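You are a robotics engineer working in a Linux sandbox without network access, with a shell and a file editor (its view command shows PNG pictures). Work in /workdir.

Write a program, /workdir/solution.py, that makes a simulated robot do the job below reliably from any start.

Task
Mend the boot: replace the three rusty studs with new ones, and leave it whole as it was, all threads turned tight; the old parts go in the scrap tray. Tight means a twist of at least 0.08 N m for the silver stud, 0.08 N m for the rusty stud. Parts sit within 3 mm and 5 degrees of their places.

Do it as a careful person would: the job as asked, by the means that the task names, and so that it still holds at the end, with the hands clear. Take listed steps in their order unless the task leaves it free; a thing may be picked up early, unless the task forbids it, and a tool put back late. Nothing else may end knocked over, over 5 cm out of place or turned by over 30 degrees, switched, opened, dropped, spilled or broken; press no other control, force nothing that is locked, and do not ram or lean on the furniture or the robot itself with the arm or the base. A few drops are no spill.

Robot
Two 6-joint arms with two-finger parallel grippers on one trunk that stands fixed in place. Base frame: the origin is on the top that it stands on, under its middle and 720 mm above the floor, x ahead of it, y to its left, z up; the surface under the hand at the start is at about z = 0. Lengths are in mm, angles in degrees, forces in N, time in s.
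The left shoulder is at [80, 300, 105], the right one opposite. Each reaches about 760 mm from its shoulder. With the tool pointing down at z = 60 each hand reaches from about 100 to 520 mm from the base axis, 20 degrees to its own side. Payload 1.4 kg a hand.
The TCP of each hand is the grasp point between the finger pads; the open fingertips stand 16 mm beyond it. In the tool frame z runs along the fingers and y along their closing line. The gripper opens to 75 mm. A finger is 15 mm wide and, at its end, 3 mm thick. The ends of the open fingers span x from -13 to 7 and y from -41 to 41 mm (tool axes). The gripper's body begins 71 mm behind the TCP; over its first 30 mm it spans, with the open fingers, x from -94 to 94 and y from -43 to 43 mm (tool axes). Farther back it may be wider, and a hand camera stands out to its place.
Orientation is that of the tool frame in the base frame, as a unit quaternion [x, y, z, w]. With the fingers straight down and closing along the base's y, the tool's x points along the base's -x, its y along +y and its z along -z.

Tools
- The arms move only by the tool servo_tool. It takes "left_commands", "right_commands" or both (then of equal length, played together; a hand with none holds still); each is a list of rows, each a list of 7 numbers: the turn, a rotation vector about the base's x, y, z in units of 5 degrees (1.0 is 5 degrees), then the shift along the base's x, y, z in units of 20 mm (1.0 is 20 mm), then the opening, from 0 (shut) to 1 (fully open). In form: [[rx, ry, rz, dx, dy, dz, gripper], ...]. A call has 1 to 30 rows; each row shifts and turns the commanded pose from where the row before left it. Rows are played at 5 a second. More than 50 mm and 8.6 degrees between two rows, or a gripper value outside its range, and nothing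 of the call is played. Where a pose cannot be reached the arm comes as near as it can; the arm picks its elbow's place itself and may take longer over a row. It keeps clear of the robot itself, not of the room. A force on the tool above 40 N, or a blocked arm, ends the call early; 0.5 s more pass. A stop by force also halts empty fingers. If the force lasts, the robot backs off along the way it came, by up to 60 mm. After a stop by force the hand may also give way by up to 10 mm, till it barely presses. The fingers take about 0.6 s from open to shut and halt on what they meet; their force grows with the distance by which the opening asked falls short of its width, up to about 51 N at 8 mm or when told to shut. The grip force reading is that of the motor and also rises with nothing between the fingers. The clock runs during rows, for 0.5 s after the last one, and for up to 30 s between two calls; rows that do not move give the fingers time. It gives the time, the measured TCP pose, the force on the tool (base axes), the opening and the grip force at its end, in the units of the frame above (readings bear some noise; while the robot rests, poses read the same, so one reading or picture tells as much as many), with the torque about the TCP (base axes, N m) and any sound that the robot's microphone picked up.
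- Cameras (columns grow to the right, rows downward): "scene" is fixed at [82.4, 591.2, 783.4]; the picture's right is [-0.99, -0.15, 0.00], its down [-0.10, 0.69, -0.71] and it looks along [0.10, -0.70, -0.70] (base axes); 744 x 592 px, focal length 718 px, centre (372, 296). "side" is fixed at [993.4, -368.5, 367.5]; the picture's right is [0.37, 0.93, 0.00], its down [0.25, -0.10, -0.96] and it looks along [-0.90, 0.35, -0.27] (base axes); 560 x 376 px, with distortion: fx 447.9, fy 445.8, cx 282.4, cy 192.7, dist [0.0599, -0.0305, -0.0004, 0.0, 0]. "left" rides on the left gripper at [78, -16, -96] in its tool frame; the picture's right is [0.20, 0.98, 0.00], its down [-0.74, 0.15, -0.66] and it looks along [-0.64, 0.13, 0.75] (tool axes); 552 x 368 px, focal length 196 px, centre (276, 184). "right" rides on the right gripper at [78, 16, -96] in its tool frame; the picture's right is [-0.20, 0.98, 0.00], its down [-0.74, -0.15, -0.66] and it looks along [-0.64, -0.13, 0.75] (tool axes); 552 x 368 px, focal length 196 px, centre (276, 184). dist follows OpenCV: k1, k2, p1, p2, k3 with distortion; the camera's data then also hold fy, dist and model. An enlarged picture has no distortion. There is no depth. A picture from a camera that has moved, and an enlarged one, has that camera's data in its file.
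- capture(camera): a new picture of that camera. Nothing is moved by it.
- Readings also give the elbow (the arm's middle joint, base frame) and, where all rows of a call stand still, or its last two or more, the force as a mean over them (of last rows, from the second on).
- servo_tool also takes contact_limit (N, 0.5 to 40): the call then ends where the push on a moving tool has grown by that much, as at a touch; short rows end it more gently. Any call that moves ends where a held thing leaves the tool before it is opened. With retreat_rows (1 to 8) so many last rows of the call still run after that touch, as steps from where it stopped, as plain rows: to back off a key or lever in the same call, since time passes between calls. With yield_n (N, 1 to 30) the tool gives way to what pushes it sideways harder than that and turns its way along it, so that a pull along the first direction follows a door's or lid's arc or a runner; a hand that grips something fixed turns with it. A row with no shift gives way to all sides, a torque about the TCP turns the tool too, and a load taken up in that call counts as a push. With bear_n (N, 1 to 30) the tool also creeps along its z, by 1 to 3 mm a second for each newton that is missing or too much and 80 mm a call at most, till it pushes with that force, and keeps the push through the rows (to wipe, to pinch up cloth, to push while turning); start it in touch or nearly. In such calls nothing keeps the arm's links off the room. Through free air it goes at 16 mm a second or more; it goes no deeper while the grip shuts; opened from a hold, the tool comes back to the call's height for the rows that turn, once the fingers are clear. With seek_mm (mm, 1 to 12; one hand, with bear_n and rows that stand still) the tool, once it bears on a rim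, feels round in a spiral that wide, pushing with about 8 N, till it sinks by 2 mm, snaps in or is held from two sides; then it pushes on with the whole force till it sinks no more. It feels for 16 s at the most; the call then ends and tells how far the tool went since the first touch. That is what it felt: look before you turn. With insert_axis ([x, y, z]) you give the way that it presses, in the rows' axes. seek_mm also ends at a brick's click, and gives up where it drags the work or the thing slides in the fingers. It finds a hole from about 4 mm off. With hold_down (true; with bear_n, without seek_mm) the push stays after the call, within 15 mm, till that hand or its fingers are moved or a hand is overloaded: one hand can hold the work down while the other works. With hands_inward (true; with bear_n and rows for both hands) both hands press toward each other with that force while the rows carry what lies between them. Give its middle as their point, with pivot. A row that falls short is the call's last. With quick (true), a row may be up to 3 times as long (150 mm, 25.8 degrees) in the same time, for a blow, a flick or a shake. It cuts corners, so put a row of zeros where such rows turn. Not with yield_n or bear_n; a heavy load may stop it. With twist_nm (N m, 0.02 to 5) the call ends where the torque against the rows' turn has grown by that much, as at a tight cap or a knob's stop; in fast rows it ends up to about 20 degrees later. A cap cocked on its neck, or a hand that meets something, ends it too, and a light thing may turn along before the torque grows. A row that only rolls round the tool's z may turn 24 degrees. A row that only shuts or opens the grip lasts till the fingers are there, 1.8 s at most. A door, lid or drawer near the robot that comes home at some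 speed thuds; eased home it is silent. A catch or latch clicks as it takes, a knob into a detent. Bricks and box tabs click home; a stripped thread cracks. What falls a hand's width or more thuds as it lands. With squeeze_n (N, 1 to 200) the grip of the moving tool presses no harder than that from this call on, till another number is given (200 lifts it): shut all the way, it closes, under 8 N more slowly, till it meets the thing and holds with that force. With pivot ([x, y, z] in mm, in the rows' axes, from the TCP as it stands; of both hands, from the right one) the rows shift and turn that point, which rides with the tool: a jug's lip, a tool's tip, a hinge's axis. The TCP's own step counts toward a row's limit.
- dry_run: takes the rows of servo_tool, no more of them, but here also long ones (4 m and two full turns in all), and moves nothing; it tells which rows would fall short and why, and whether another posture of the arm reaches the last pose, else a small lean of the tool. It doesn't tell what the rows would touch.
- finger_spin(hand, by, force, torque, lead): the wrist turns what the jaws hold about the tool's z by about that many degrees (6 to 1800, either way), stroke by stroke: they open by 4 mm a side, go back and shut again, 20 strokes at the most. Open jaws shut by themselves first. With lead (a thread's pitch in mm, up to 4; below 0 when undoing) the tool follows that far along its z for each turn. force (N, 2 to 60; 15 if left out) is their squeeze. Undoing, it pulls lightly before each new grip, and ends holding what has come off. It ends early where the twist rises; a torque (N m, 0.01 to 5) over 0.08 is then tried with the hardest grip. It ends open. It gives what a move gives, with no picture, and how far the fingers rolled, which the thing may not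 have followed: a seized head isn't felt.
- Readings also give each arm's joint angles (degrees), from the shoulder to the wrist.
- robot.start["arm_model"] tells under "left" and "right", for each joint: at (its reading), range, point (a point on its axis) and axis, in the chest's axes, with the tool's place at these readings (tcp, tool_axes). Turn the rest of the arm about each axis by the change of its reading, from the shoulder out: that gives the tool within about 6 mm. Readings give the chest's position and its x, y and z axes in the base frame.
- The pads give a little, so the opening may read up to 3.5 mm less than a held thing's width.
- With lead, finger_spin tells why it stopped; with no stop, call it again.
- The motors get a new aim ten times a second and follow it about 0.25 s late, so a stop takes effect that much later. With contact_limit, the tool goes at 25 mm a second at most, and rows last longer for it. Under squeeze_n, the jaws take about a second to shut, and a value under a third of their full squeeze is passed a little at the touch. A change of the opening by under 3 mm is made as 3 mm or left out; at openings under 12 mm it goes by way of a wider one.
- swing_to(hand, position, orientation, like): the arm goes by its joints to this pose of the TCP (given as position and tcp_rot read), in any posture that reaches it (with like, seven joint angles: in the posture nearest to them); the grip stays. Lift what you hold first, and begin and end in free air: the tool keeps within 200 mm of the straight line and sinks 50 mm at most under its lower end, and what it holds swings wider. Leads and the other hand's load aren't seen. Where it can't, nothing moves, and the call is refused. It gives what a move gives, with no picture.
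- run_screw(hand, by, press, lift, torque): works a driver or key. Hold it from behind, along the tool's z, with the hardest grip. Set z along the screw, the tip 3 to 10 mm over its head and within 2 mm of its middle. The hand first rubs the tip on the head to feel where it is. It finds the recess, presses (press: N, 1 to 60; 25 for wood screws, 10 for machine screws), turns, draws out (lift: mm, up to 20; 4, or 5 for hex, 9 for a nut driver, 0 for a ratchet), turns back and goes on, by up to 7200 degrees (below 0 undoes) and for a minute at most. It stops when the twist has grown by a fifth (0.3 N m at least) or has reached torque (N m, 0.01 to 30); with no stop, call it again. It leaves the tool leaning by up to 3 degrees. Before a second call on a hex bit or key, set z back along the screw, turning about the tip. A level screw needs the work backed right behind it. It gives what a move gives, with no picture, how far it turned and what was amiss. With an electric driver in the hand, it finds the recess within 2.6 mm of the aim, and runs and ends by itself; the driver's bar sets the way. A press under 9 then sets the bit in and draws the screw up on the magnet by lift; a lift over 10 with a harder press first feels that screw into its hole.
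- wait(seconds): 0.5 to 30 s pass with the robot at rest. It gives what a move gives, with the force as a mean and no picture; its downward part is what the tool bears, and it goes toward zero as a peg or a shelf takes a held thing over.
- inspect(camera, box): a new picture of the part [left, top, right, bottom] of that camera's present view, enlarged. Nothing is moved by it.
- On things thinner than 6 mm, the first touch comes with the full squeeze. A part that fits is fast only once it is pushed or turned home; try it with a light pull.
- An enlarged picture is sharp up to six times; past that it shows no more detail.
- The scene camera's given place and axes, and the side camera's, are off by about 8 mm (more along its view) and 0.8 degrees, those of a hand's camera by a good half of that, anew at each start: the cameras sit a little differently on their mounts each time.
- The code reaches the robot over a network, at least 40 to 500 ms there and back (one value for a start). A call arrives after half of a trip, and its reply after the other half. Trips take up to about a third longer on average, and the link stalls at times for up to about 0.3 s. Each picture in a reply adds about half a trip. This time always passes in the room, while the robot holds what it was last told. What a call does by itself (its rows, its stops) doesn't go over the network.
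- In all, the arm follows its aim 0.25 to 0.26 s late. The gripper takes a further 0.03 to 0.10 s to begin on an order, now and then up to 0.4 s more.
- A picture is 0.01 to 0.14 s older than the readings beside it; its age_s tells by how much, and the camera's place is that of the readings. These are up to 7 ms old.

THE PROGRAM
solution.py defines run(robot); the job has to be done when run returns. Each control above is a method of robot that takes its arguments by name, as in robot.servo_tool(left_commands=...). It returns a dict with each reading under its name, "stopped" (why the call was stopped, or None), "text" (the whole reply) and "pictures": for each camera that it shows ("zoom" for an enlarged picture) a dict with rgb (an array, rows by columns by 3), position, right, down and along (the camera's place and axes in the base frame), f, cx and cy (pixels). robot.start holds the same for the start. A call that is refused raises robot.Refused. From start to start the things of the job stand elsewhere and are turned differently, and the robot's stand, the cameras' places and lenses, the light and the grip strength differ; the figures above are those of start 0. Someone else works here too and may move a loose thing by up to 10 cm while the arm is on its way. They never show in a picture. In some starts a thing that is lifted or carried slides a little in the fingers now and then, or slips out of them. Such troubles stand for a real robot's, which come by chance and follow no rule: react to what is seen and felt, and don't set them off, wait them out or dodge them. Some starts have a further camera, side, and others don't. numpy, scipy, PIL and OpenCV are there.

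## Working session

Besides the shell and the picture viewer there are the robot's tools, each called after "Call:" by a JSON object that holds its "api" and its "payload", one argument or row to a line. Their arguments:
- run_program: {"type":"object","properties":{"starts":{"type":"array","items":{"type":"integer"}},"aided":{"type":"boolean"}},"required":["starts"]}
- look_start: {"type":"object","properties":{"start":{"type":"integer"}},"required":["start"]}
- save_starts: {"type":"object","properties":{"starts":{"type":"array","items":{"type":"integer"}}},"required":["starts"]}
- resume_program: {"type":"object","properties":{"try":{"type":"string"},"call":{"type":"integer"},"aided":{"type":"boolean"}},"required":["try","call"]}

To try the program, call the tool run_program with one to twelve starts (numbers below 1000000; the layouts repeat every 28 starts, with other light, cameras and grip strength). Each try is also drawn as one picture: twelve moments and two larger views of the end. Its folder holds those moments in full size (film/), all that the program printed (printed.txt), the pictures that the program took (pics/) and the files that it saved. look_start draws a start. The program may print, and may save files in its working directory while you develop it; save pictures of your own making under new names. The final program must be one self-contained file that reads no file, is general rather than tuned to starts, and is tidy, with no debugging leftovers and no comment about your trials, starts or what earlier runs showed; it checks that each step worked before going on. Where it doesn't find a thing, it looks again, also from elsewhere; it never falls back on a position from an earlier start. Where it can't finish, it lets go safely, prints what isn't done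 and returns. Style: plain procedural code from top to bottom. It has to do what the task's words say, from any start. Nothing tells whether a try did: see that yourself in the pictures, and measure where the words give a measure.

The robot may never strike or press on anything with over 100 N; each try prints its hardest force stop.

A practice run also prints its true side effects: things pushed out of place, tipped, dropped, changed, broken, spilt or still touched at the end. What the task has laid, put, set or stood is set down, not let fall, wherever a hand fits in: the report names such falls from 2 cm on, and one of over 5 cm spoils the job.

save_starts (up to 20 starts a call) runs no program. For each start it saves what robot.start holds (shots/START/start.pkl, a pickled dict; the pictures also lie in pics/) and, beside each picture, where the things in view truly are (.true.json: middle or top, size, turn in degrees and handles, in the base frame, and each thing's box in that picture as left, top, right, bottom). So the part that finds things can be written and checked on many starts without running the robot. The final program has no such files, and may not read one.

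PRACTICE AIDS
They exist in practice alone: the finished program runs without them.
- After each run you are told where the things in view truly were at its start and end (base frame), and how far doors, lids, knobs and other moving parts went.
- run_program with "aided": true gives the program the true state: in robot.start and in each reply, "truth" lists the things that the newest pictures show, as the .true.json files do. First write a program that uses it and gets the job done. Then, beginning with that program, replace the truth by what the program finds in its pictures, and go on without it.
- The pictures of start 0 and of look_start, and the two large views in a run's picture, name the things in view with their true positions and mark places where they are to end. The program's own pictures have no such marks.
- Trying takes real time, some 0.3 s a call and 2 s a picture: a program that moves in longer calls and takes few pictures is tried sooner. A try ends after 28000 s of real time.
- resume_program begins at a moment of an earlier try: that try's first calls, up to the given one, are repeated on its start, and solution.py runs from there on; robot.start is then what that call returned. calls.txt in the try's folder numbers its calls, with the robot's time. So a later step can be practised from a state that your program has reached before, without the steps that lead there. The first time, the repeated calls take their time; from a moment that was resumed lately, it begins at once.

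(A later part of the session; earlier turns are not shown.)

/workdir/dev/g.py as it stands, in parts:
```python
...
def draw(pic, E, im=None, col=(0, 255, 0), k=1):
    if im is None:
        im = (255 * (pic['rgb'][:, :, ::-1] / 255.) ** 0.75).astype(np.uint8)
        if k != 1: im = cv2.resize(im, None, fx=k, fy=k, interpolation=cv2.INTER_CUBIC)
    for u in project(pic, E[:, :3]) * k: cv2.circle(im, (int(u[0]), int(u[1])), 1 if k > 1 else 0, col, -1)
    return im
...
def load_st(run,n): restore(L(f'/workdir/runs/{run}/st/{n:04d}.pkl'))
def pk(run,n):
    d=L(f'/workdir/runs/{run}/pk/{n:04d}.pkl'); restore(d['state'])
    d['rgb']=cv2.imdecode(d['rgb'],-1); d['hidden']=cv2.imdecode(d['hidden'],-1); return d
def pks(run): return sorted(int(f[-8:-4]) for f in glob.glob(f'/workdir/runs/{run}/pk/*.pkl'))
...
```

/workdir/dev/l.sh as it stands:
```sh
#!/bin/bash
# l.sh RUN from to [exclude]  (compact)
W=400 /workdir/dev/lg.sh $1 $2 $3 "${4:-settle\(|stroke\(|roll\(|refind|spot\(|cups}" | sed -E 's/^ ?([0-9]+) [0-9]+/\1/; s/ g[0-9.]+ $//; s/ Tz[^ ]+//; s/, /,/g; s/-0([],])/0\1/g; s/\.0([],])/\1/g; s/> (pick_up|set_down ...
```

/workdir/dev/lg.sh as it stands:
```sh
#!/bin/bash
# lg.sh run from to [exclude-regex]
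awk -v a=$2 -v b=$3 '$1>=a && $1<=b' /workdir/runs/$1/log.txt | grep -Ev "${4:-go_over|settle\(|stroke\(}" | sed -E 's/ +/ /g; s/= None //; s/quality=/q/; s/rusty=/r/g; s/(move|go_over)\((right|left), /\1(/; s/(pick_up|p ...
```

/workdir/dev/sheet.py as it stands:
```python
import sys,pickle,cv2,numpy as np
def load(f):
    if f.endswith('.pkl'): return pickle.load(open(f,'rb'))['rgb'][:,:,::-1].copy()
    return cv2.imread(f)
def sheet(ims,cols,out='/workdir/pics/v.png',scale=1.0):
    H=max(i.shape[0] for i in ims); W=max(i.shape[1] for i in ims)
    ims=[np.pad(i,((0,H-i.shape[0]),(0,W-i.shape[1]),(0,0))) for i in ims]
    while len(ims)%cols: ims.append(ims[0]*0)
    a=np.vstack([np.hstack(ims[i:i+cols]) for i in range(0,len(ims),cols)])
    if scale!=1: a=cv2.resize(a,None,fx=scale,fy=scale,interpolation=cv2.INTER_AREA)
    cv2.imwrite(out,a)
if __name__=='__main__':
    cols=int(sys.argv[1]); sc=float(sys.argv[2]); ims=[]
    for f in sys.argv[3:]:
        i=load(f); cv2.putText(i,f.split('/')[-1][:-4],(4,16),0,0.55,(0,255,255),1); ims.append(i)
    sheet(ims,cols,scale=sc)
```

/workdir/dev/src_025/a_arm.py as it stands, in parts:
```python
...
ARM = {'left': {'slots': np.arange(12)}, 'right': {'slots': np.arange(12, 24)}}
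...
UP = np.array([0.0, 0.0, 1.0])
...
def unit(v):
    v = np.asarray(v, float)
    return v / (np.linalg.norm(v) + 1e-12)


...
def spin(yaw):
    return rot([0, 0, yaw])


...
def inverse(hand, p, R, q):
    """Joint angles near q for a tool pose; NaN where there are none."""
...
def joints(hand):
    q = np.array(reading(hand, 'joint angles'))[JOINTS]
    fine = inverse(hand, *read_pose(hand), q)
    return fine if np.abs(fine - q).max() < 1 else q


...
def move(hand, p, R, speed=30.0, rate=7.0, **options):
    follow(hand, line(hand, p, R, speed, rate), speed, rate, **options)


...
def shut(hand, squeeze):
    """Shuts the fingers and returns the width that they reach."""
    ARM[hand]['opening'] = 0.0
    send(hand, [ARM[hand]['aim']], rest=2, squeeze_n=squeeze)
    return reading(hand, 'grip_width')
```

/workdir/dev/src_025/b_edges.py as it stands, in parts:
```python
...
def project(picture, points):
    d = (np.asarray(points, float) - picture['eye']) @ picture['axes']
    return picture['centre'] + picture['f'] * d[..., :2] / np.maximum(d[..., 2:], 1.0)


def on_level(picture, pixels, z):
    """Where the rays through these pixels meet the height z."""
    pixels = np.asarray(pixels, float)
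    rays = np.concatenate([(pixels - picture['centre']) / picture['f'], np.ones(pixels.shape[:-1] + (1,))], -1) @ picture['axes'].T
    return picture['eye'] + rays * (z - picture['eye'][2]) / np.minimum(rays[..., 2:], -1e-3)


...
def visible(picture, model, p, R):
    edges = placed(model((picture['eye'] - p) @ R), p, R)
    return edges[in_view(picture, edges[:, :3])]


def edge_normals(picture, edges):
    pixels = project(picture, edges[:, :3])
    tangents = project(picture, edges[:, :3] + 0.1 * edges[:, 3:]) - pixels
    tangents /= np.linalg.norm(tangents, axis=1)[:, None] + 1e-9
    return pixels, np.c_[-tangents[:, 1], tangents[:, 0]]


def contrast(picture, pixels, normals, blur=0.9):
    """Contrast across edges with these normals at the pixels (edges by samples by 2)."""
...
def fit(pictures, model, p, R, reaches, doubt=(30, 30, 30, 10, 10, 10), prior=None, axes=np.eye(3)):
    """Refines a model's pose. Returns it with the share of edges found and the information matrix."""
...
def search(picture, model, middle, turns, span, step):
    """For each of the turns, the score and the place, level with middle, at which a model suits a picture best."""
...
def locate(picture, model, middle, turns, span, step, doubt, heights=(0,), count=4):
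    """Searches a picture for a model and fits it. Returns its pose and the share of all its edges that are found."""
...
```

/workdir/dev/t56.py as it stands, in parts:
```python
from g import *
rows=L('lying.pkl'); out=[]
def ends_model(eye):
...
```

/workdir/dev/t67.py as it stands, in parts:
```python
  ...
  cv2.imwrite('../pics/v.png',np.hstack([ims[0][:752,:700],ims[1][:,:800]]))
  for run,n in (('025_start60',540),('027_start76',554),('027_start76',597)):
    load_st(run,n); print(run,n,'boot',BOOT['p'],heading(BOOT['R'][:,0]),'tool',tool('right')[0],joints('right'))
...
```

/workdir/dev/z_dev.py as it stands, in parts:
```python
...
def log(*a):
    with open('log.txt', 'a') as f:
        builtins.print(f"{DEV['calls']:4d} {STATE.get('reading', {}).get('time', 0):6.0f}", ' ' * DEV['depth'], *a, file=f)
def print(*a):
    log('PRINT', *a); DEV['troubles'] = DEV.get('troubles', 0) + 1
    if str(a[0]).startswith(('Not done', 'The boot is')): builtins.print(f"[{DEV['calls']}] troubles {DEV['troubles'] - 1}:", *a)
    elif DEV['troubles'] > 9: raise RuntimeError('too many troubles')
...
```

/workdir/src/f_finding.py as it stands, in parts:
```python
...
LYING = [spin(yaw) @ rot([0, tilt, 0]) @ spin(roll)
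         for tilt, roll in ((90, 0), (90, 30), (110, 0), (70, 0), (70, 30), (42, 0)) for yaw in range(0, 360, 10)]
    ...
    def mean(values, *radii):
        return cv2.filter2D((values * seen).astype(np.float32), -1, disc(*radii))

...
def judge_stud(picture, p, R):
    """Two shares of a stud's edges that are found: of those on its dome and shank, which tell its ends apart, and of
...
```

```bash
cd /workdir/dev && cat > t68.py <<'E'
import re,glob,sys,numpy as np
np.set_printoptions(precision=1,suppress=True,linewidth=200)
def v(s): return np.array(eval(s))
rows=[]
for f in sorted(sum([glob.glob(f'/workdir/runs/{r}_start*/log.txt') for r in sys.argv[1:]],[])):
    L=open(f).read().split('\n'); inp=False
    for i,l in enumerate(L):
        if '> pick_up' in l: inp=True; highs=[]; q=0; w=None; plan=None; zz=None
        if not inp: continue
        if 'lying_stud' in l:
            m=re.search(r'p=(\[.*?\]) R=.*quality=([\d.]+) high=(-?[\d.]+)',l)
            if m: highs.append(float(m[3])); q=float(m[2]); sp=v(m[1])
        if 'plan_grip' in l:
            m=re.search(r'= \((\[.*?\]), <y(-?\d+) z(\[.*?\])>, ([\d.]+)\)',l); plan=(v(m[1]),v(m[3]),float(m[4]))
        if 'move(' in l and w is None:
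            m=re.search(r'-> r (\[.*?\])',l); zz=v(m[1])
        if 'shut(' in l: w=float(re.search(r'= ([\d.]+)',l)[1]); z2=v(re.search(r'-> r (\[.*?\])',l)[1])
        out=None
        if 'measure_held' in l:
            m=re.search(r'\((\[.*?\]), <y(-?\d+) z(\[.*?\])>\) world \((\[.*?\])',l); t=re.search(r'TRUE \w+ (\[.*?\])',l)
            out=f"held {v(m[1])} ax {v(m[3])} zerr {(v(m[4])-v(t[1]))[2] if t else 99:.1f} {'pic' if 'pic' in l else 'UNSEEN'}"
        if 'PRINT' in l: out=l.split('PRINT')[1][-60:]
        if out:
            inp=False
            if plan is not None: rows.append((highs[-1] if highs else 0,f"{f.split('/')[3]} {l[:4]} slant{np.degrees(np.arccos(-plan[1][2])):3.0f} highs {np.array(highs)} q{q:.2f} dz {(zz-plan[0])[2] if zz is not None else 0:.1f} w{w} {out}"))
for h,r in sorted(rows): print(r[4:].replace('start',''))
E
python t68.py 027 | cut -c1-170
```

```text
71  410 slant 38 highs [-0.2 -6.4] q0.52 dz 4.4 wNone  put_in: the fingers did not get round a stud
85  442 slant 11 highs [-6.  -6.3] q0.58 dz 0.9 w18.3 held [-0.1  0.1 11.7] ax [ 1.   0.  -0.2] zerr -7.4 pic
89  554 slant 11 highs [-4.3 -5.3] q0.62 dz -0.1 w19.9 held [-0.1  0.   9.8] ax [ 0.9 -0.3  0.2] zerr -5.2 pic
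77  544 slant 11 highs [-3.9 -5. ] q0.65 dz -1.4 w19.8 held [-0.1  0.1  9.8] ax [-0.9 -0.2  0.2] zerr -4.4 pic
73  953 slant 11 highs [-4.4 -4.5] q0.61 dz 0.1 w18.4 held [ 0.5  0.  12.2] ax [ 1.  -0.  -0.2] zerr -4.2 pic
69  492 slant 24 highs [-2.9 -3.8] q0.73 dz 0.0 w18.4 held [-1.1  0.2 12.7] ax [ 0.9  0.  -0.4] zerr -3.7 pic
70  364 slant 24 highs [-3.3 -3.8] q0.54 dz 0.6 w21.5 held [-1.6 -1.4 12. ] ax [ 0.6  0.7 -0.3] zerr -4.3 pic
73  482 slant  0 highs [-3.  -3.5] q0.64 dz -1.5 w18.4 held [-1.6  0.   9.5] ax [ 1.  -0.   0.1] zerr -3.6 pic
74  796 slant  0 highs [-3.  -3.4] q0.62 dz -0.1 w23.8 held [ 0.7  1.9 10. ] ax [-0.3 -1.   0. ] zerr -3.3 pic
77  741 slant 11 highs [-2.8 -3.3] q0.68 dz 0.5 w18.6 held [-2.4  0.1 10.8] ax [ 1.   0.  -0.2] zerr -3.1 pic
72  373 slant 11 highs [-2.7 -3.3] q0.50 dz -1.0 w18.4 held [-0.6  0.1 10.1] ax [-1.   0.   0.2] zerr -3.5 pic
85  469 slant 37 highs [-4.6 -3.3] q0.51 dz 0.5 w18.3 held [-0.1  0.1 12.8] ax [-0.8  0.  -0.6] zerr -3.8 pic
72  552 slant 44 highs [-1.8 -3. ] q0.51 dz -0.8 w18.4 held [ 0.6  0.1 11.4] ax [-0.7 -0.  -0.7] zerr -2.8 pic
75  536 slant 11 highs [-2.5 -2.7] q0.63 dz -0.5 w22.1 held [-0.2 -1.6 11.4] ax [ 0.7  0.7 -0.1] zerr -2.3 pic
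85  623 slant 37 highs [ 4.2 -2.6] q0.51 dz -1.0 w18.6 held [-0.5  0.1 11.3] ax [-0.8  0.  -0.6] zerr -3.7 pic
85  757 slant 11 highs [ 3.4 -2.6] q0.49 dz 1.2 w22.9 held [-0.4 -1.5 14.2] ax [0.3 0.9 0.2] zerr -5.0 pic
75  362 slant 11 highs [-1.9 -2.6] q0.70 dz 0.6 w18.4 held [-2.3  0.1 13.2] ax [ 1.  -0.  -0.2] zerr -2.1 pic
84  299 slant 11 highs [-3.6 -2.5] q0.53 dz -0.7 w22.2 held [ 0.5 -1.5  9.8] ax [0.5 0.9 0.1] zerr -0.9 pic
70  388 slant 38 highs [-2.5 -2.4] q0.50 dz 1.1 w18.5 held [ 0.1  0.1 11.2] ax [-0.8  0.  -0.6] zerr -1.5 pic
84  476 slant 38 highs [-1.8 -2.3] q0.49 dz -1.0 w18.4 held [ 1.5 -0.  11.6] ax [-0.8 -0.  -0.6] zerr -1.8 pic
70  557 slant 11 highs [-2.1 -2.3] q0.57 dz 0.5 w20.5 held [-0.6  1.7 13.2] ax [ 0.5 -0.7  0.5] zerr -3.9 pic
70  633 slant 38 highs [-2.6 -2.2] q0.36 dz 0.6 w18.5 held [-0.4 -0.  12.5] ax [-0.8  0.  -0.6] zerr -2.8 pic
85  596 slant 11 highs [-0.2 -2. ] q0.66 dz 0.7 w16.4 held [-1.6  0.1 12.5] ax [ 1. -0.  0.] zerr -3.1 pic
76  346 slant  0 highs [-2.8 -1.9] q0.59 dz 0.5 w20.5 held [ 0.9  0.5 10.6] ax [-0.9 -0.5 -0. ] zerr -1.3 pic
75  395 slant 11 highs [-1.6 -1.9] q0.65 dz 0.2 w18.4 held [-1.4  0.1 11. ] ax [ 1.  -0.  -0.2] zerr -2.2 pic
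89  726 slant 11 highs [-1.9] q0.29 dz 0.0 wNone  put_in: a stud is not where it was seen
74  486 slant 11 highs [-2.2 -1.8] q0.55 dz 0.1 w21.8 held [ 0.2  1.6 10.3] ax [-0.7 -0.7  0.1] zerr -1.8 pic
76  574 slant 11 highs [-1.4 -1.8] q0.67 dz -1.0 w18.2 held [-1.4  0.1 10.7] ax [ 1.  -0.  -0.2] zerr -2.0 pic
69  327 slant 11 highs [-0.7 -1.7] q0.66 dz 0.8 w18.4 held [-1.9  0.2 13.1] ax [ 1.  -0.  -0.2] zerr -1.2 pic
77  391 slant 24 highs [-1.7 -1.7] q0.70 dz -1.2 w18.4 held [-0.8  0.1 11.4] ax [ 0.9 -0.  -0.4] zerr -1.6 pic
72  942 slant  0 highs [-1.3 -1.8 -1.1 -1.7] q0.68 dz 0.2 w16.3 held [-0.7  0.1  9.1] ax [-0. -0. -1.] zerr -3.3 pic
72  524 slant  0 highs [-1.6 -1.6] q0.58 dz 0.2 w23.8 held [-1.3 -1.6 13. ] ax [-0.2  1.  -0. ] zerr -3.6 pic
73  510 slant 46 highs [-1.2 -1.4] q0.52 dz -3.0 w18.4 held [ 1.1 -0.1 10.7] ax [-0.8  0.  -0.7] zerr -2.1 pic
71  627 slant  0 highs [-0.7 -1.4] q0.57 dz 0.5 w18.4 held [-1.6  0.2 11.9] ax [ 1. -0.  0.] zerr -1.8 pic
72  717 slant 38 highs [-1.2 -1.3] q0.59 dz 1.2 w18.6 held [0.4 0.1 9.8] ax [-0.8  0.  -0.6] zerr 1.8 pic
72  895 slant  0 highs [-1.4 -1.2] q0.63 dz 1.5 w16.2 held [-0.5  0.2 10.4] ax [-0. -0. -1.] zerr -3.2 pic
69  711 slant 24 highs [-0.7 -1.1] q0.61 dz -0.1 w18.4 held [-0.5  0.1 12.1] ax [ 0.9 -0.  -0.4] zerr -1.0 pic
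76  597 slant 46 highs [-1.2 -1. ] q0.60 dz 15.9 wNone  arm was blocked; the commanded pose is now the measured one
84  323 slant 42 highs [-0.5 -0.9] q0.60 dz -0.2 w18.4 held [ 0.6  0.1 11.3] ax [-0.8  0.  -0.7] zerr -0.9 pic
74  667 slant 38 highs [-6.6 -0.8] q0.50 dz -0.6 w18.6 held [-1.3 -0.1 12.3] ax [-0.8 -0.  -0.6] zerr -1.9 pic
72  851 slant  0 highs [ 0.1 -1.1 -0.5 -0.5 -0.8] q0.63 dz 0.8 w16.1 held [3.  0.1 9. ] ax [-0.  0. -1.] zerr -1.7 pic
74  642 slant 11 highs [-0.9 -0.8] q0.60 dz 0.5 w21.5 held [ 1.   1.5 12.3] ax [ 0.7 -0.7 -0.1] zerr -0.6 pic
73  812 slant 11 highs [-5.4 -0.7] q0.51 dz 0.1 w21.6 held [-3.6  1.3 10.2] ax [ 0.7 -0.7  0.1] zerr -0.9 pic
75  703 slant  0 highs [ 0.3 -0.6] q0.60 dz -0.1 w18.4 held [-1.9  0.  10.3] ax [ 1. -0.  0.] zerr -1.5 pic
71  796 slant 11 highs [-0.1 -0.6] q0.72 dz -0.3 w17.9 held [ 0.6 -0.1 10.3] ax [-0.8  0.3  0.5] zerr -0.2 pic
85  834 slant 38 highs [-0.1 -0.6] q0.53 dz 0.4 w18.6 held [-1.9  0.  12. ] ax [-0.8  0.  -0.6] zerr -1.8 pic
71  427 slant 11 highs [ 0.2 -0.5] q0.58 dz 0.3 w19.4 held [-0.4  0.  10.9] ax [1. 0. 0.] zerr -0.7 pic
71  386 slant 11 highs [-0.8 -0.5] q0.59 dz -1.8 w20.6 held [-1.3 -0.7 11.6] ax [-0.8  0.5 -0.2] zerr -2.6 pic
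70  582 slant  0 highs [-0.  -0.5] q0.60 dz -0.4 w18.5 held [-2.2  0.1  9.9] ax [ 1. -0.  0.] zerr -1.5 pic
84  452 slant  0 highs [-0.9 -0.5] q0.48 dz 0.7 w21.7 held [-1.8  1.6 12.9] ax [ 0.6 -0.8 -0. ] zerr -1.7 pic
73  837 slant 44 highs [-0.1 -0.2] q0.57 dz 1.2 w18.4 held [-0.6  0.1 13.2] ax [-0.8  0.  -0.7] zerr -0.5 pic
72  693 slant 11 highs [-0.4 -0.2] q0.65 dz 0.2 w18.4 held [ 0.6  0.2 11.2] ax [-1.   0.   0.2] zerr -0.3 pic
76  553 slant 40 highs [ 1.1 -0.2] q0.52 dz 1.7 wNone  arm was blocked; the commanded pose is now the measured one
84  657 slant 11 highs [ 0.1 -0.1] q0.58 dz 1.4 w21.1 held [ 2.1 -1.6 10.7] ax [-0.6  0.7  0.2] zerr 0.3 pic
69  693 slant 37 highs [] q0.00 dz 0.0 wNone  put_in: the right hand could not go where it was sent
75  378 slant 44 highs [] q0.00 dz 0.0 wNone  put_in: the right hand could not go where it was sent
77  568 slant 38 highs [-1.7  0.2] q0.49 dz 1.0 w18.4 held [ 0.5  0.1 11. ] ax [-0.8  0.  -0.6] zerr 1.5 pic
69  675 slant  0 highs [-0.4  0.3] q0.59 dz 0.9 w23.8 held [-2.6 -1.5 11.9] ax [0.2 1.  0. ] zerr -0.9 pic
76  530 slant  0 highs [-1.5  0.3] q0.49 dz -0.7 w18.6 held [0.3 0.2 9. ] ax [-1. -0.  0.] zerr 0.2 pic
74  510 slant 46 highs [0.3 0.5] q0.58 dz 0.8 w18.3 held [ 0.2  0.1 11.3] ax [-0.7  0.  -0.7] zerr 0.0 pic
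76  370 slant 38 highs [-0.   0.7] q0.51 dz -0.9 w18.6 held [ 2.   0.1 10.1] ax [-0.8  0.  -0.6] zerr 2.7 pic
71  844 slant 44 highs [1.1 0.7] q0.51 dz -2.0 w18.5 held [ 3.5 -0.   8.6] ax [-0.8 -0.  -0.7] zerr 3.2 pic
77  764 slant 38 highs [2.1 0.8] q0.47 dz 0.2 w18.6 held [-0.5  0.  11.4] ax [-0.8 -0.  -0.6] zerr 1.6 pic
89  578 slant 38 highs [0.4 0.8] q0.56 dz -1.6 w18.3 held [-1.5  0.  13.1] ax [-0.8 -0.  -0.6] zerr -3.0 pic
70  761 slant  0 highs [0.3 0.9] q0.53 dz 0.5 w23.8 held [-2.  -1.5  8.8] ax [-0.3  1.  -0. ] zerr 1.5 pic
71  820 slant  0 highs [-0.5  1. ] q0.57 dz 0.5 w18.5 held [-1.9  0.2 10.7] ax [0.9 0.  0.4] zerr 1.9 pic
77  417 slant 38 highs [1.2 1.1] q0.54 dz -0.4 w18.4 held [ 0.9  0.1 10.8] ax [-0.8  0.  -0.6] zerr 2.2 pic
89  372 slant 38 highs [0.7 1.1] q0.60 dz -1.1 w18.3 held [ 1.8  0.1 11.1] ax [-0.8  0.  -0.6] zerr 0.6 pic
72  397 slant 38 highs [0.8 1.2] q0.45 dz -0.2 w18.4 held [-0.5  0.  11.9] ax [-0.8 -0.  -0.6] zerr 0.3 pic
70  876 slant 38 highs [0.4 1.2] q0.48 dz 0.1 w18.5 held [-0.3 -0.  12.4] ax [-0.8 -0.  -0.6] zerr 0.7 pic
70  804 slant  0 highs [1.5 1.2] q0.55 dz 0.4 w21.5 held [-3.2 -1.6 12.4] ax [0.7 0.7 0.1] zerr -0.2 pic
84  680 slant 38 highs [2.3 1.3] q0.54 dz 1.4 w18.4 held [ 1.3  0.  13.5] ax [-0.8  0.  -0.6] zerr 0.8 pic
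74  820 slant 44 highs [1.6 1.6] q0.61 dz 0.0 w18.3 held [ 0.9  0.  10.9] ax [-0.8 -0.  -0.6] zerr 2.5 pic
85  784 slant 42 highs [0.5 1.7] q0.59 dz 1.7 w18.6 held [-1.9 -0.  12.8] ax [-0.8  0.  -0.6] zerr 0.2 pic
69  540 slant 46 highs [1.4 1.8] q0.63 dz 0.0 w18.4 held [ 0.8  0.1 11.2] ax [-0.7  0.  -0.7] zerr 1.8 pic
89  355 slant 11 highs [1.8] q0.01 dz 0.0 wNone  put_in: a stud is not where it was seen
72  136 slant 11 highs [2.5 2. ] q0.57 dz 0.4 w21.5 held [ 0.   1.6 13.6] ax [-0.7 -0.7 -0. ] zerr 0.2 pic
75  562 slant 38 highs [0.7 2. ] q0.60 dz 0.1 w18.4 held [ 0.2  0.1 10.5] ax [-0.8  0.  -0.6] zerr 2.2 pic
69  736 slant 46 highs [2.2 2.1] q0.65 dz -0.1 w18.4 held [-0.2 -0.1 12.4] ax [-0.8 -0.  -0.7] zerr 0.9 pic
70  852 slant 11 highs [9.  2.1] q0.45 dz -1.0 w18.5 held [0.1 0.1 9.5] ax [-1.   0.   0.1] zerr 2.9 pic
73  978 slant 46 highs [1.4 2.2] q0.58 dz -0.7 w18.4 held [ 0.3 -0.  11.5] ax [-0.7  0.  -0.7] zerr 1.2 pic
71  451 slant 46 highs [1.3 2.6] q0.53 dz 0.7 w18.4 held [-0.6  0.3 12.8] ax [-0.8  0.  -0.7] zerr 1.7 pic
69  354 slant 46 highs [1.6 2.8] q0.68 dz -1.0 w18.4 held [ 0.8  0.2 11.5] ax [-0.8  0.  -0.7] zerr 2.0 pic
69  516 slant 37 highs [2.6 2.8] q0.65 dz -0.3 w18.4 held [ 0.4  0.2 10.9] ax [-0.8  0.  -0.5] zerr 2.0 pic
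75  419 slant 40 highs [2. 3.] q0.52 dz 0.3 w18.4 held [ 1.1 -0.  12.1] ax [-0.8  0.  -0.6] zerr 2.1 pic
75  727 slant 44 highs [3.6 3.6] q0.66 dz 1.1 w18.4 held [-0.4  0.  11.8] ax [-0.8  0.  -0.7] zerr 2.8 pic
71  652 slant 46 highs [1.9 3.9] q0.61 dz 0.1 w18.4 held [-0.5  0.1 13.9] ax [-0.8 -0.  -0.7] zerr 2.0 pic
70  609 slant 38 highs [3.4 4.3] q0.49 dz -0.6 w18.5 held [-1.   0.1 13.1] ax [-0.8  0.  -0.6] zerr 1.5 pic
70  828 slant 38 highs [6.9 6.6] q0.53 dz -0.9 w18.5 held [-0.4  0.1 13.1] ax [-0.8 -0.  -0.5] zerr 4.1 pic
72  354 slant  0 highs [7.2 6.9] q0.39 dz -0.7 wNone ng left the tool; the commanded pose is now the measured one
76  609 slant 11 highs [7.7] q0.68 dz 0.0 wNone  put_in: there is no room to grip a stud
76  656 slant 11 highs [7.8] q0.70 dz 0.0 wNone  put_in: there is no room to grip a stud
76  632 slant 11 highs [8.1] q0.67 dz 0.0 wNone  put_in: there is no room to grip a stud
76  621 slant 11 highs [8.1] q0.69 dz 0.0 wNone  put_in: there is no room to grip a stud
76  644 slant 11 highs [8.1] q0.69 dz 0.0 wNone  put_in: there is no room to grip a stud
76  510 slant 38 highs [7.  8.3] q0.50 dz -0.3 wNone ng left the tool; the commanded pose is now the measured one
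76  668 slant 11 highs [8.5] q0.70 dz 0.0 wNone  put_in: there is no room to grip a stud
70  782 slant 38 highs [8.9 9.2] q0.49 dz -0.8 wNone ng left the tool; the commanded pose is now the measured one
```

```bash
cd /workdir/dev && cat > t69.py <<'E'
from g import *
cases=[('027_start76',506,[199,-211.4,15.5],-210),('027_start70',778,[260.7,-301.1,17.8],-227),('027_start72',350,[290,-192.9,15.4],-212)]
ims=[]
for run,n,p,yaw in cases:
    pic=pk(run,n); p=np.array(p)
    for h in (9,17):
        mid=on_level(pic,project(pic,p),h)
        pp,R,q=locate(pic,stud_model,mid,LYING,10,0.5,(10,10,5,15,15,15),(0,),8)
        print(run,n,h,pp,R[:,2],round(q,2),judge_stud(pic,pp,R), 'roll', R[2,:2])
        im=draw(pic,visible(pic,stud_model,pp,R),k=3); u=(project(pic,pp)*3).astype(int)
        im=cv2.copyMakeBorder(im,220,220,220,220,0)[u[1]:u[1]+440,u[0]:u[0]+440].copy(); cv2.putText(im,f'{n} z{pp[2]:.1f} q{q:.2f}',(4,16),0,0.55,(0,255,255),1); ims.append(im)
sheet(ims[::2]+ims[1::2],3,scale=1)
E
python t69.py
```

```text
027_start76 506 9 [ 198.81 -210.18   10.31] [-0.89  0.46 -0.04] 0.51 (np.float64(0.24448407447598217), np.float64(0.3877798719972189)) roll [-1.   -0.05]
027_start76 506 17 [ 198.23 -210.33   16.99] [-0.87  0.49 -0.  ] 0.51 (np.float64(0.1817624977317926), np.float64(0.3876662460719019)) roll [-1.   -0.06]
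027_start70 778 9 [ 256.95 -300.77    9.  ] [0.75 0.64 0.18] 0.49 (np.float64(0.06278106436429566), np.float64(0.4718038196562571)) roll [-0.98 -0.06]
027_start70 778 17 [ 261.08 -301.57   17.34] [-0.67  0.74 -0.07] 0.53 (np.float64(0.1022689558981415), np.float64(0.3080877145947707)) roll [-1.   -0.06]
027_start72 350 9 [ 292.26 -192.05   10.93] [-0.89  0.45 -0.1 ] 0.44 (np.float64(0.25471677386172714), np.float64(0.2900105402688838)) roll [-0.84  0.54]
027_start72 350 17 [ 290.03 -192.78   15.72] [-0.85  0.52 -0.02] 0.4 (np.float64(0.22257510426770166), np.float64(0.292973260340557)) roll [-1.    0.04]
```

View /workdir/pics/v.png

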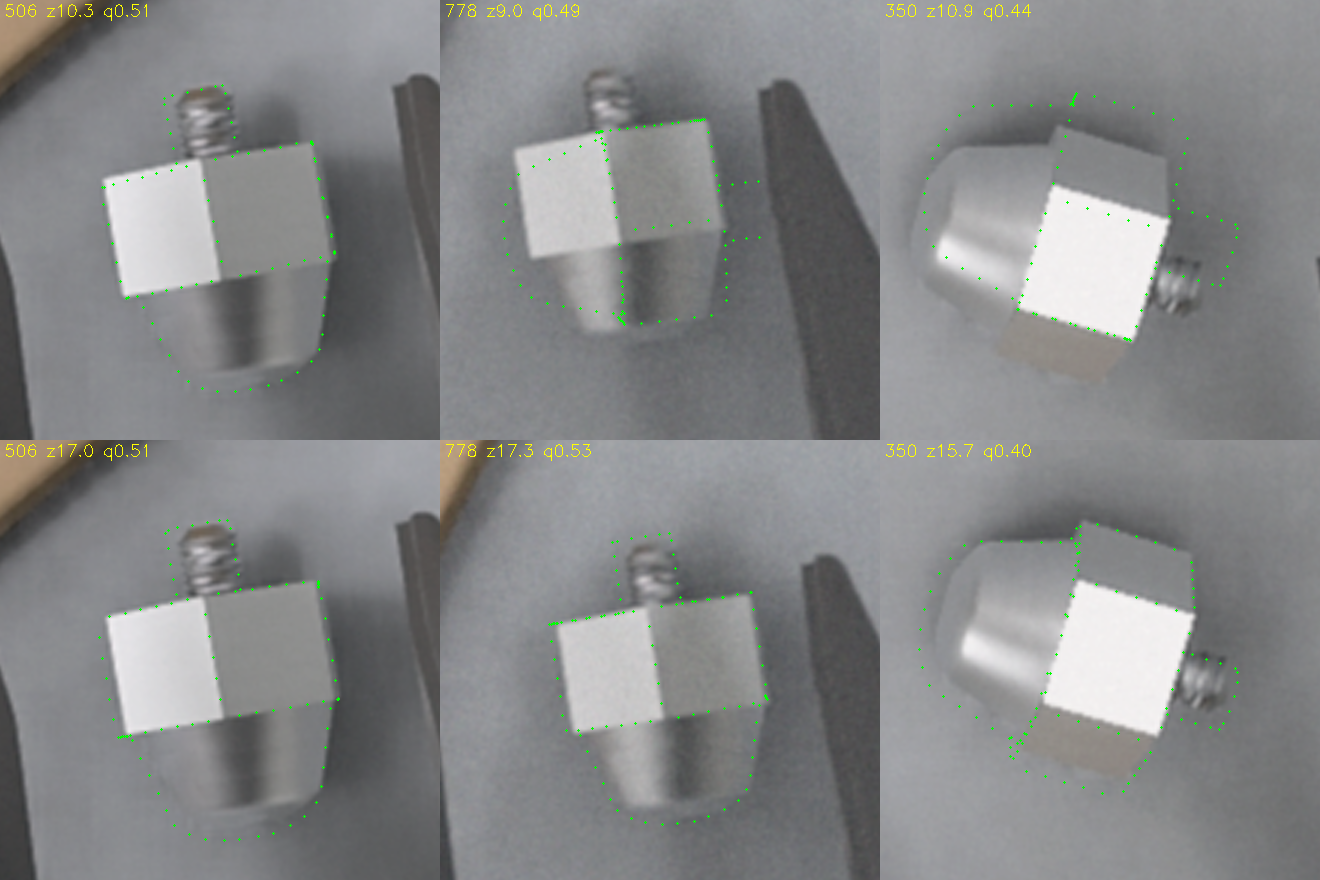

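```bash
cd /workdir/dev && grep -m2 "lying_stud" ../runs/027_start70/log.txt | cut -c1-300; cat > t70.py <<'E'
from g import *
import re
def v(s): return np.array(eval(s),float)
cases=[]
for f in sorted(glob.glob('/workdir/runs/02[57]_start*/log.txt')):
    run=f.split('/')[3]; inp=False
    for l in open(f):
        if '> pick_up' in l: inp=True; cur=[]
        if not inp: continue
        if 'lying_stud' in l:
            m=re.search(r'= \{p=(\[.*?\]) R=<y(-?\d+) z(\[.*?\])> quality=([\d.]+) high=(-?[\d.]+)',l)
            if m and float(m[4])>0.3: cur.append(dict(run=run,n=int(l[:4]),p=v(m[1]),axis=unit(v(m[3])),q=float(m[4]),high=float(m[5]),zerr=np.nan))
        if 'measure_held' in l or 'PRINT' in l:
            inp=False
            m=re.search(r'world \((\[.*?\])',l); t=re.search(r'TRUE \w+ (\[.*?\])',l)
            for c in cur:
                if m and t: c['zerr']=(v(m[1])-v(t[1]))[2]
            cases+=cur
for c in cases:
    pic=pk(c['run'],c['n']); z=c['axis']; y=unit(np.cross(UP,z)) if abs(z[2])<0.99 else np.array([0,1.,0]); R0=np.c_[np.cross(y,z),y,z]
    fits=[fit([pic],stud_model,c['p'],R0@spin(r),[3,2,2],(0.3,0.3,0.3,8,8,8)) for r in (0,15,30,45)]
    c['R']=max(fits,key=lambda r:r[2])[1]; c['eye']=pic['eye']
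pickle.dump(cases,open('lying.pkl','wb')); print(len(cases))
E
time python t70.py
cat > t71.py <<'E'
from g import *
cases=L('lying.pkl'); out=[]
def strength(pic,p,R):
    E=visible(pic,stud_model,p,R); px,n=edge_normals(pic,E); g=contrast(pic,px[:,None],n)[:,0]
    return np.mean(g/(g+3))
for c in cases:
    pic=pk(c['run'],c['n']); p,R=c['p'],c['R']; ray=(p-pic['eye'])/(p-pic['eye'])[2]; z0=p[2]-c['high']
    res=[]
    for dz in (-9,-6,-3,0,3,6,9):
        pp,RR,q,info=fit([pic],stud_model,p+ray*(z0+dz-p[2]),R,[5,3,2,2],(10,10,5,15,15,15))
        res.append((pp[2]-z0,q,strength(pic,pp,RR)))
    c['res']=np.array(res)
pickle.dump(cases,open('lying2.pkl','wb'))
E
time python t71.py; python - <<'E'
import pickle,numpy as np
np.set_printoptions(precision=2,suppress=True,linewidth=200)
C=pickle.load(open('lying2.pkl','rb'))
z=np.array([c['zerr'] for c in C]); ok=np.isfinite(z)&(abs(z)<12)
def rep(name,h):
    h=np.array(h); e=(h-z)[ok]; print(name,'mean %.2f sd %.2f'%(e.mean(),e.std()),'n>3',(abs(e-np.median(e))>3).sum(),'n>5',(abs(e-np.median(e))>5).sum(),'high>5.5',(h>5.5).sum(),len(e))
rep('old',[c['high'] for c in C])
rep('q',[c['res'][c['res'][:,1].argmax(),0] for c in C])
rep('s',[c['res'][c['res'][:,2].argmax(),0] for c in C])
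rep('q+s',[c['res'][(c['res'][:,2]*2+c['res'][:,1]).argmax(),0] for c in C])
for c in C:
    if c['high']>5.5: print(c['run'],c['n'],c['high'],round(c['zerr'],1),c['res'][c['res'][:,1].argmax()],c['res'][c['res'][:,2].argmax()])
E
```

```text
 349    644    lying_stud([244.4,-630.7,13.0]) = {p=[245.1,-639.5,12.0] R=<y-29 z[0.46,-0.1,-0.88]> quality=0.21 high=-1.58 rusty=False} TRUE none cpu2
 350    644    lying_stud([338.9,-344.2,13.0]) = {p=[331.3,-347.1,18.8] R=<y58 z[0.53,0.85,0.01]> quality=0.52 high=2.26 rusty=False} TRUE silver [335.0, -344.0, 17.0] yaw147.0 tilt90 z[8.0, 25.0] 
337
old mean 0.34 sd 1.52 n>3 16 n>5 3 high>5.5 25 315
q mean 0.79 sd 1.94 n>3 27 n>5 11 high>5.5 35 315
s mean 0.78 sd 1.87 n>3 29 n>5 6 high>5.5 27 315
q+s mean 0.77 sd 1.74 n>3 25 n>5 6 high>5.5 28 315
025_start58 526 6.09 4.6 [6.19 0.56 0.45] [5.87 0.56 0.45]
025_start58 693 7.11 4.2 [7.26 0.55 0.43] [6.26 0.55 0.44]
025_start62 697 5.72 5.2 [1.93 0.57 0.41] [1.93 0.57 0.41]
025_start62 717 7.34 3.0 [5.22 0.58 0.48] [5.22 0.58 0.48]
025_start68 454 8.24 6.3 [5.39 0.55 0.4 ] [5.39 0.55 0.4 ]
025_start68 456 8.44 6.3 [8.37 0.58 0.41] [7.98 0.58 0.41]
025_start68 621 6.14 4.9 [6.52 0.43 0.3 ] [6.   0.43 0.3 ]
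025_start79 323 5.82 nan [4.9  0.53 0.37] [7.3  0.52 0.42]
025_start79 325 6.12 nan [5.65 0.57 0.43] [5.65 0.57 0.43]
025_start81 452 5.79 4.4 [5.85 0.55 0.4 ] [4.94 0.54 0.43]
027_start70 776 8.91 nan [9.26 0.55 0.42] [1.01 0.44 0.44]
027_start70 778 9.22 nan [8.24 0.56 0.43] [5.59 0.54 0.46]
027_start70 819 6.91 4.1 [6.46 0.64 0.5 ] [6.91 0.64 0.5 ]
027_start70 821 6.56 4.1 [6.78 0.56 0.41] [6.15 0.56 0.42]
027_start70 842 8.99 2.9 [2.67 0.43 0.3 ] [3.13 0.43 0.3 ]
027_start72 348 7.15 nan [4.4  0.44 0.37] [4.4  0.44 0.37]
027_start72 350 6.86 nan [-1.78  0.43  0.36] [-0.84  0.43  0.36]
027_start76 504 7.0 nan [6.85 0.59 0.48] [1.63 0.47 0.48]
027_start76 506 8.33 nan [7.55 0.56 0.42] [6.04 0.54 0.46]
027_start76 609 7.71 nan [7.43 0.68 0.53] [7.65 0.68 0.54]
027_start76 621 8.08 nan [7.89 0.69 0.55] [8.08 0.69 0.55]
027_start76 632 8.06 nan [7.82 0.68 0.54] [8.04 0.68 0.54]
027_start76 644 8.09 nan [8.1  0.69 0.56] [8.01 0.69 0.56]
027_start76 656 7.78 nan [7.78 0.7  0.56] [7.78 0.7  0.56]
027_start76 668 8.47 nan [8.47 0.7  0.56] [8.47 0.7  0.56]
real	0m7.310s
user	0m6.748s
sys	0m0.522s

real	0m14.072s
user	0m13.680s
sys	0m0.523s
```

```bash
cd /workdir/dev && W=190 ./l.sh 027_start73 600 634 "zzz"; W=190 ./l.sh 027_start89 655 675 "zzz"; cat > t72.py <<'E'
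from g import *
for run,ns in (('027_start73',range(605,636)),('027_start89',range(655,677))):
    for n in pks(run):
        if n in ns:
            pk(run,n); a=ARM['right']; q=joints('right'); print(run,n,'q',q,'lag',inverse('right',*a['aim'],q)-q,'sag',a['sag'])
    load_st(run,ns[-1]); a=ARM['right']; q=joints('right'); print(run,'st q',q,'lag',inverse('right',*a['aim'],q)-q,'sag',a['sag'])
E
python t72.py
```

```text
600 roll(plan,73.45,12,-1.50) = False -> r [97.2,61.9,131.1] <y74 z[0.04,0.1,-0.99]> F[-0.4,3,0.7] w16.4
600 stroke(plan,-1,20,12,-1.50) = False out4.66 TRUE silver [88,72,125] yaw76.0 tilt0 z[112,137] 
602 roll(plan,134.10,20) = False -> r [96.4,61.7,128.9] <y-226 z[-0.07,0.06,-1]> F[0.4,1.3,-0.2] w31.2
603 refind q0.72 d [-0.5,0.3,-0.3] [0.1,0.1,0.3]
605 settle(right,[96.5,64.2,121.8],<y-226 z[-0.07,0.08,-0.99]>,[0,0,13],1.30,2) -> r [97.1,61.8,129.8] <y-226 z[-0.07,0.06,-1]> F[0.8,-0.8,-0.8] w31.2
606 shut(right,20) = 16.40 -> r [98,62.8,131.5] <y-226 z[-0.06,0.07,-1]> F[1.4,1.6,-0.5] w16.4
607 roll(plan,73.45,12,-1.50) = False -> r [98.1,62.5,131.1] <y74 z[0.04,0.11,-0.99]> F[1.2,5.5,1.6] w16.4
607 stroke(plan,-1,20,12,-1.50) = False out4.50 TRUE silver [88,72,125] yaw16.0 tilt0 z[112,137] 
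609 roll(plan,134.02,20) = False -> r [96,61.1,130.3] <y-226 z[-0.07,0.07,-1]> F[0.4,1.8,1.6] w31.2
610 refind q0.73 d [0.1,0.2,0.2] [-0.4,-0.1,0.1]
612 settle(right,[96.5,64.3,121.7],<y-226 z[-0.07,0.08,-0.99]>,[0,0,13],1.30,2) -> r [97.3,61.1,130] <y-226 z[-0.07,0.07,-0.99]> F[0.5,0,-0.7] w31.2
613 shut(right,20) = 16.40 -> r [98.4,62.7,130.9] <y-226 z[-0.06,0.08,-0.99]> F[-0.2,-0.9,-0.1] w16.4
614 roll(plan,73.45,12,-1.50) = False -> r [97.4,63,131.5] <y74 z[0.03,0.11,-0.99]> F[0.6,1.5,0.9] w16.4
614 stroke(plan,-1,20,12,-1.50) = False out4.33 TRUE silver [87,72,124] yaw-44.0 tilt0 z[112,137] 
616 roll(plan,134.01,20) = False -> r [96.9,62.3,129.9] <y-226 z[-0.07,0.07,-1]> F[0.7,4.3,0.9] w31.2
617 refind q0.72 d [-0.4,0.7,0] [0.4,0,0.1]
619 settle(right,[96.1,64.6,121.7],<y-226 z[-0.07,0.08,-0.99]>,[0,0,13],1.30,2) -> r [97.5,62.1,129.6] <y-226 z[-0.07,0.07,-1]> F[-0.5,-2.1,-2.5] w31.2
620 shut(right,20) = 16.40 -> r [98.6,62.5,131.1] <y-226 z[-0.07,0.07,-0.99]> F[-0.6,0,-0.8] w16.4
621 roll(plan,73.45,12,-1.50) = False -> r [97.2,62.4,131.4] <y73 z[0.03,0.11,-0.99]> F[0.3,5.9,2.6] w16.4
621 stroke(plan,-1,20,12,-1.50) = False out4.16 TRUE silver [87,72,124] yaw-104.0 tilt0 z[112,137] 
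623 roll(plan,133.49,20) = False -> r [97.1,61.5,130.4] <y-226 z[-0.08,0.07,-1]> F[0,4.7,2.3] w31.2
624 refind q0.71 d [-0.1,-0.7,-0.1] [0.2,0.2,-0.1]
626 settle(right,[96.1,64.3,121.6],<y-227 z[-0.07,0.08,-0.99]>,[0,0,13],1.30,2) -> r [97.5,61.8,131.4] <y-226 z[-0.07,0.07,-0.99]> F[0.8,2,0] w31.2
627 shut(right,20) = 16.40 -> r [97.9,62.7,132.1] <y-226 z[-0.07,0.08,-0.99]> F[-0.6,1.2,1.1] w16.4
628 roll(plan,73.45,12,-1.50) = False -> r [96.5,62.5,132] <y74 z[0.03,0.1,-0.99]> F[1.5,5.8,4.1] w16.4
628 stroke(plan,-1,20,12,-1.50) = False out3.99 TRUE silver [87,72,124] yaw-164.0 tilt0 z[112,136] 
630 roll(plan,133.67,20) = False -> r [96.9,61.9,129.4] <y-226 z[-0.07,0.07,-1]> F[0.3,0.6,1.1] w31.2
631 refind q0.71 d [-0.1,0.2,-0.4] [0.2,0.1,0.1]
633 settle(right,[95.9,64.3,121.6],<y-226 z[-0.07,0.08,-0.99]>,[0,0,13],1.30,2) -> r [96.7,61.8,129.4] <y-226 z[-0.07,0.07,-1]> F[1,1.5,0.2] w31.2
634 STOP stopped in row 2 (right hand): the held thing left the tool; the commanded pose is now the measured one
634 PRINT put_in: stopped in row 2 (right hand): the held thing left the tool; the commanded pose is now the measured one
655 roll(plan,-39.68,12,-1.50) = False -> r [179.8,40.6,133] <y-39 z[0.07,-0.07,-0.99]> F[0,0.8,-0.8] w16.4
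655 stroke(plan,-1,20,12,-1.50) = False out2.51 TRUE silver [184,40,123] yaw-38.0 tilt0 z[110,135] 
657 roll(plan,140.92,20) = False -> r [182,36.8,132.2] <y-219 z[-0.08,0.06,-0.99]> F[0.4,0.5,0.2] w31.4
658 refind q0.78 d [-0.2,0.3,0.1] [0.1,-0.1,-0.3]
660 settle(right,[181.3,40,121.2],<y-219 z[-0.08,0.07,-0.99]>,[0,0,13],1.30,2) -> r [181.5,36.6,132.1] <y-219 z[-0.08,0.06,-0.99]> F[-0.5,0.8,-0.8] w31.4
661 shut(right,20) = 16.40 -> r [182.8,38.4,132.1] <y-219 z[-0.08,0.06,-0.99]> F[-0.2,-2.2,0.1] w16.4
662 roll(plan,-39.68,12,-1.50) = False -> r [179.6,41,131.9] <y-39 z[0.07,-0.08,-0.99]> F[-0.2,0.3,0.8] w16.4
662 stroke(plan,-1,20,12,-1.50) = False out2.01 TRUE silver [184,40,122] yaw141.0 tilt0 z[110,134] 
664 roll(plan,140.55,20) = False -> r [182.4,35.4,131.5] <y-220 z[-0.08,0.05,-1]> F[1.4,4.3,1.6] w31.4
665 refind q0.78 d [0.4,-0.4,0] [0,-0.1,0]
667 settle(right,[181.5,39.9,121.1],<y-219 z[-0.08,0.07,-0.99]>,[0,0,13],1.30,2) -> r [183.2,38.1,133.1] <y-220 z[-0.08,0.07,-0.99]> F[-0.6,-1,-1] w31.4
668 shut(right,20) = 16.20 -> r [183.1,38.9,133.3] <y-220 z[-0.08,0.07,-0.99]> F[-0.1,0.2,-0.8] w16.2
669 roll(plan,-39.68,12,-1.50) = False -> r [179.1,41.8,133.4] <y-39 z[0.07,-0.07,-0.99]> F[1.7,4.9,3.9] w16.2
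669 stroke(plan,-1,20,12,-1.50) = False out1.51 TRUE silver [184,40,122] yaw-38.0 tilt0 z[109,134] 
671 roll(plan,140.59,20) = False -> r [180,34.5,129.3] <y-219 z[-0.09,0.05,-0.99]> F[0,-1.2,-1] w31.4
672 refind q0.78 d [-0.2,-0.5,0] [0,0,0.1]
674 settle(right,[181.4,39.7,121],<y-219 z[-0.08,0.07,-0.99]>,[0,0,13],1.30,2) -> r [181.7,35.7,129.5] <y-220 z[-0.09,0.05,-0.99]> F[0.3,-0.2,-0.7] w31.4
675 STOP stopped in row 2 (right hand): the held thing left the tool; the commanded pose is now the measured one
675 PRINT put_in: stopped in row 2 (right hand): the held thing left the tool; the commanded pose is now the measured one
027_start73 610 q [ 87.02  23.38  72.41  79.86  82.07 -47.  ] lag [ 0.38 -0.55 -1.97  2.39 -0.71 -0.6 ] sag [ 0.26 -0.06 -1.2   1.2  -0.24 -0.2 ]
027_start73 617 q [ 86.96  23.73  72.09  79.9   82.16 -47.33] lag [ 0.34 -0.56 -1.89  2.54 -0.85 -0.49] sag [ 0.18  0.   -1.2   1.2  -0.38 -0.16]
027_start73 624 q [ 86.8   23.82  71.74  80.27  81.87 -46.98] lag [ 0.51 -0.7  -1.64  2.07 -0.63 -0.16] sag [ 0.23 -0.09 -1.2   1.2  -0.29  0.03]
027_start73 631 q [ 86.85  23.7   72.12  79.89  81.92 -46.77] lag [ 0.51 -0.73 -1.76  2.37 -0.65 -0.41] sag [ 0.23 -0.09 -1.2   1.2  -0.25 -0.01]
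027_start73 st q [ 86.87  23.31  72.1   79.52  82.08 -46.95] lag [-0.05  0.02 -0.02  0.01  0.    0.06] sag [ 0.23 -0.17 -1.2   1.2  -0.25 -0.01]
027_start89 658 q [ 73.88  20.13  76.44  78.04  82.5  -67.22] lag [ 0.44  0.51 -1.48  1.51 -0.66 -0.4 ] sag [ 0.19  0.96 -1.2   0.93 -0.19 -0.  ]
027_start89 665 q [ 73.82  20.37  76.29  78.38  82.61 -66.59] lag [ 0.53  0.34 -1.24  1.23 -0.7  -0.28] sag [ 0.25  0.97 -1.2   0.86 -0.23  0.12]
027_start89 672 q [ 73.94  20.35  76.79  78.34  82.24 -66.74] lag [ 0.45  0.56 -1.67  1.35 -0.37 -0.31] sag [ 0.22  1.2  -1.2   0.96 -0.1   0.08]
027_start89 st q [ 73.92  20.38  76.39  77.48  82.65 -66.91] lag [ 0.11 -0.03 -0.02  0.05  0.12 -0.  ] sag [ 0.22  1.17 -1.2   1.01 -0.07  0.02]
```

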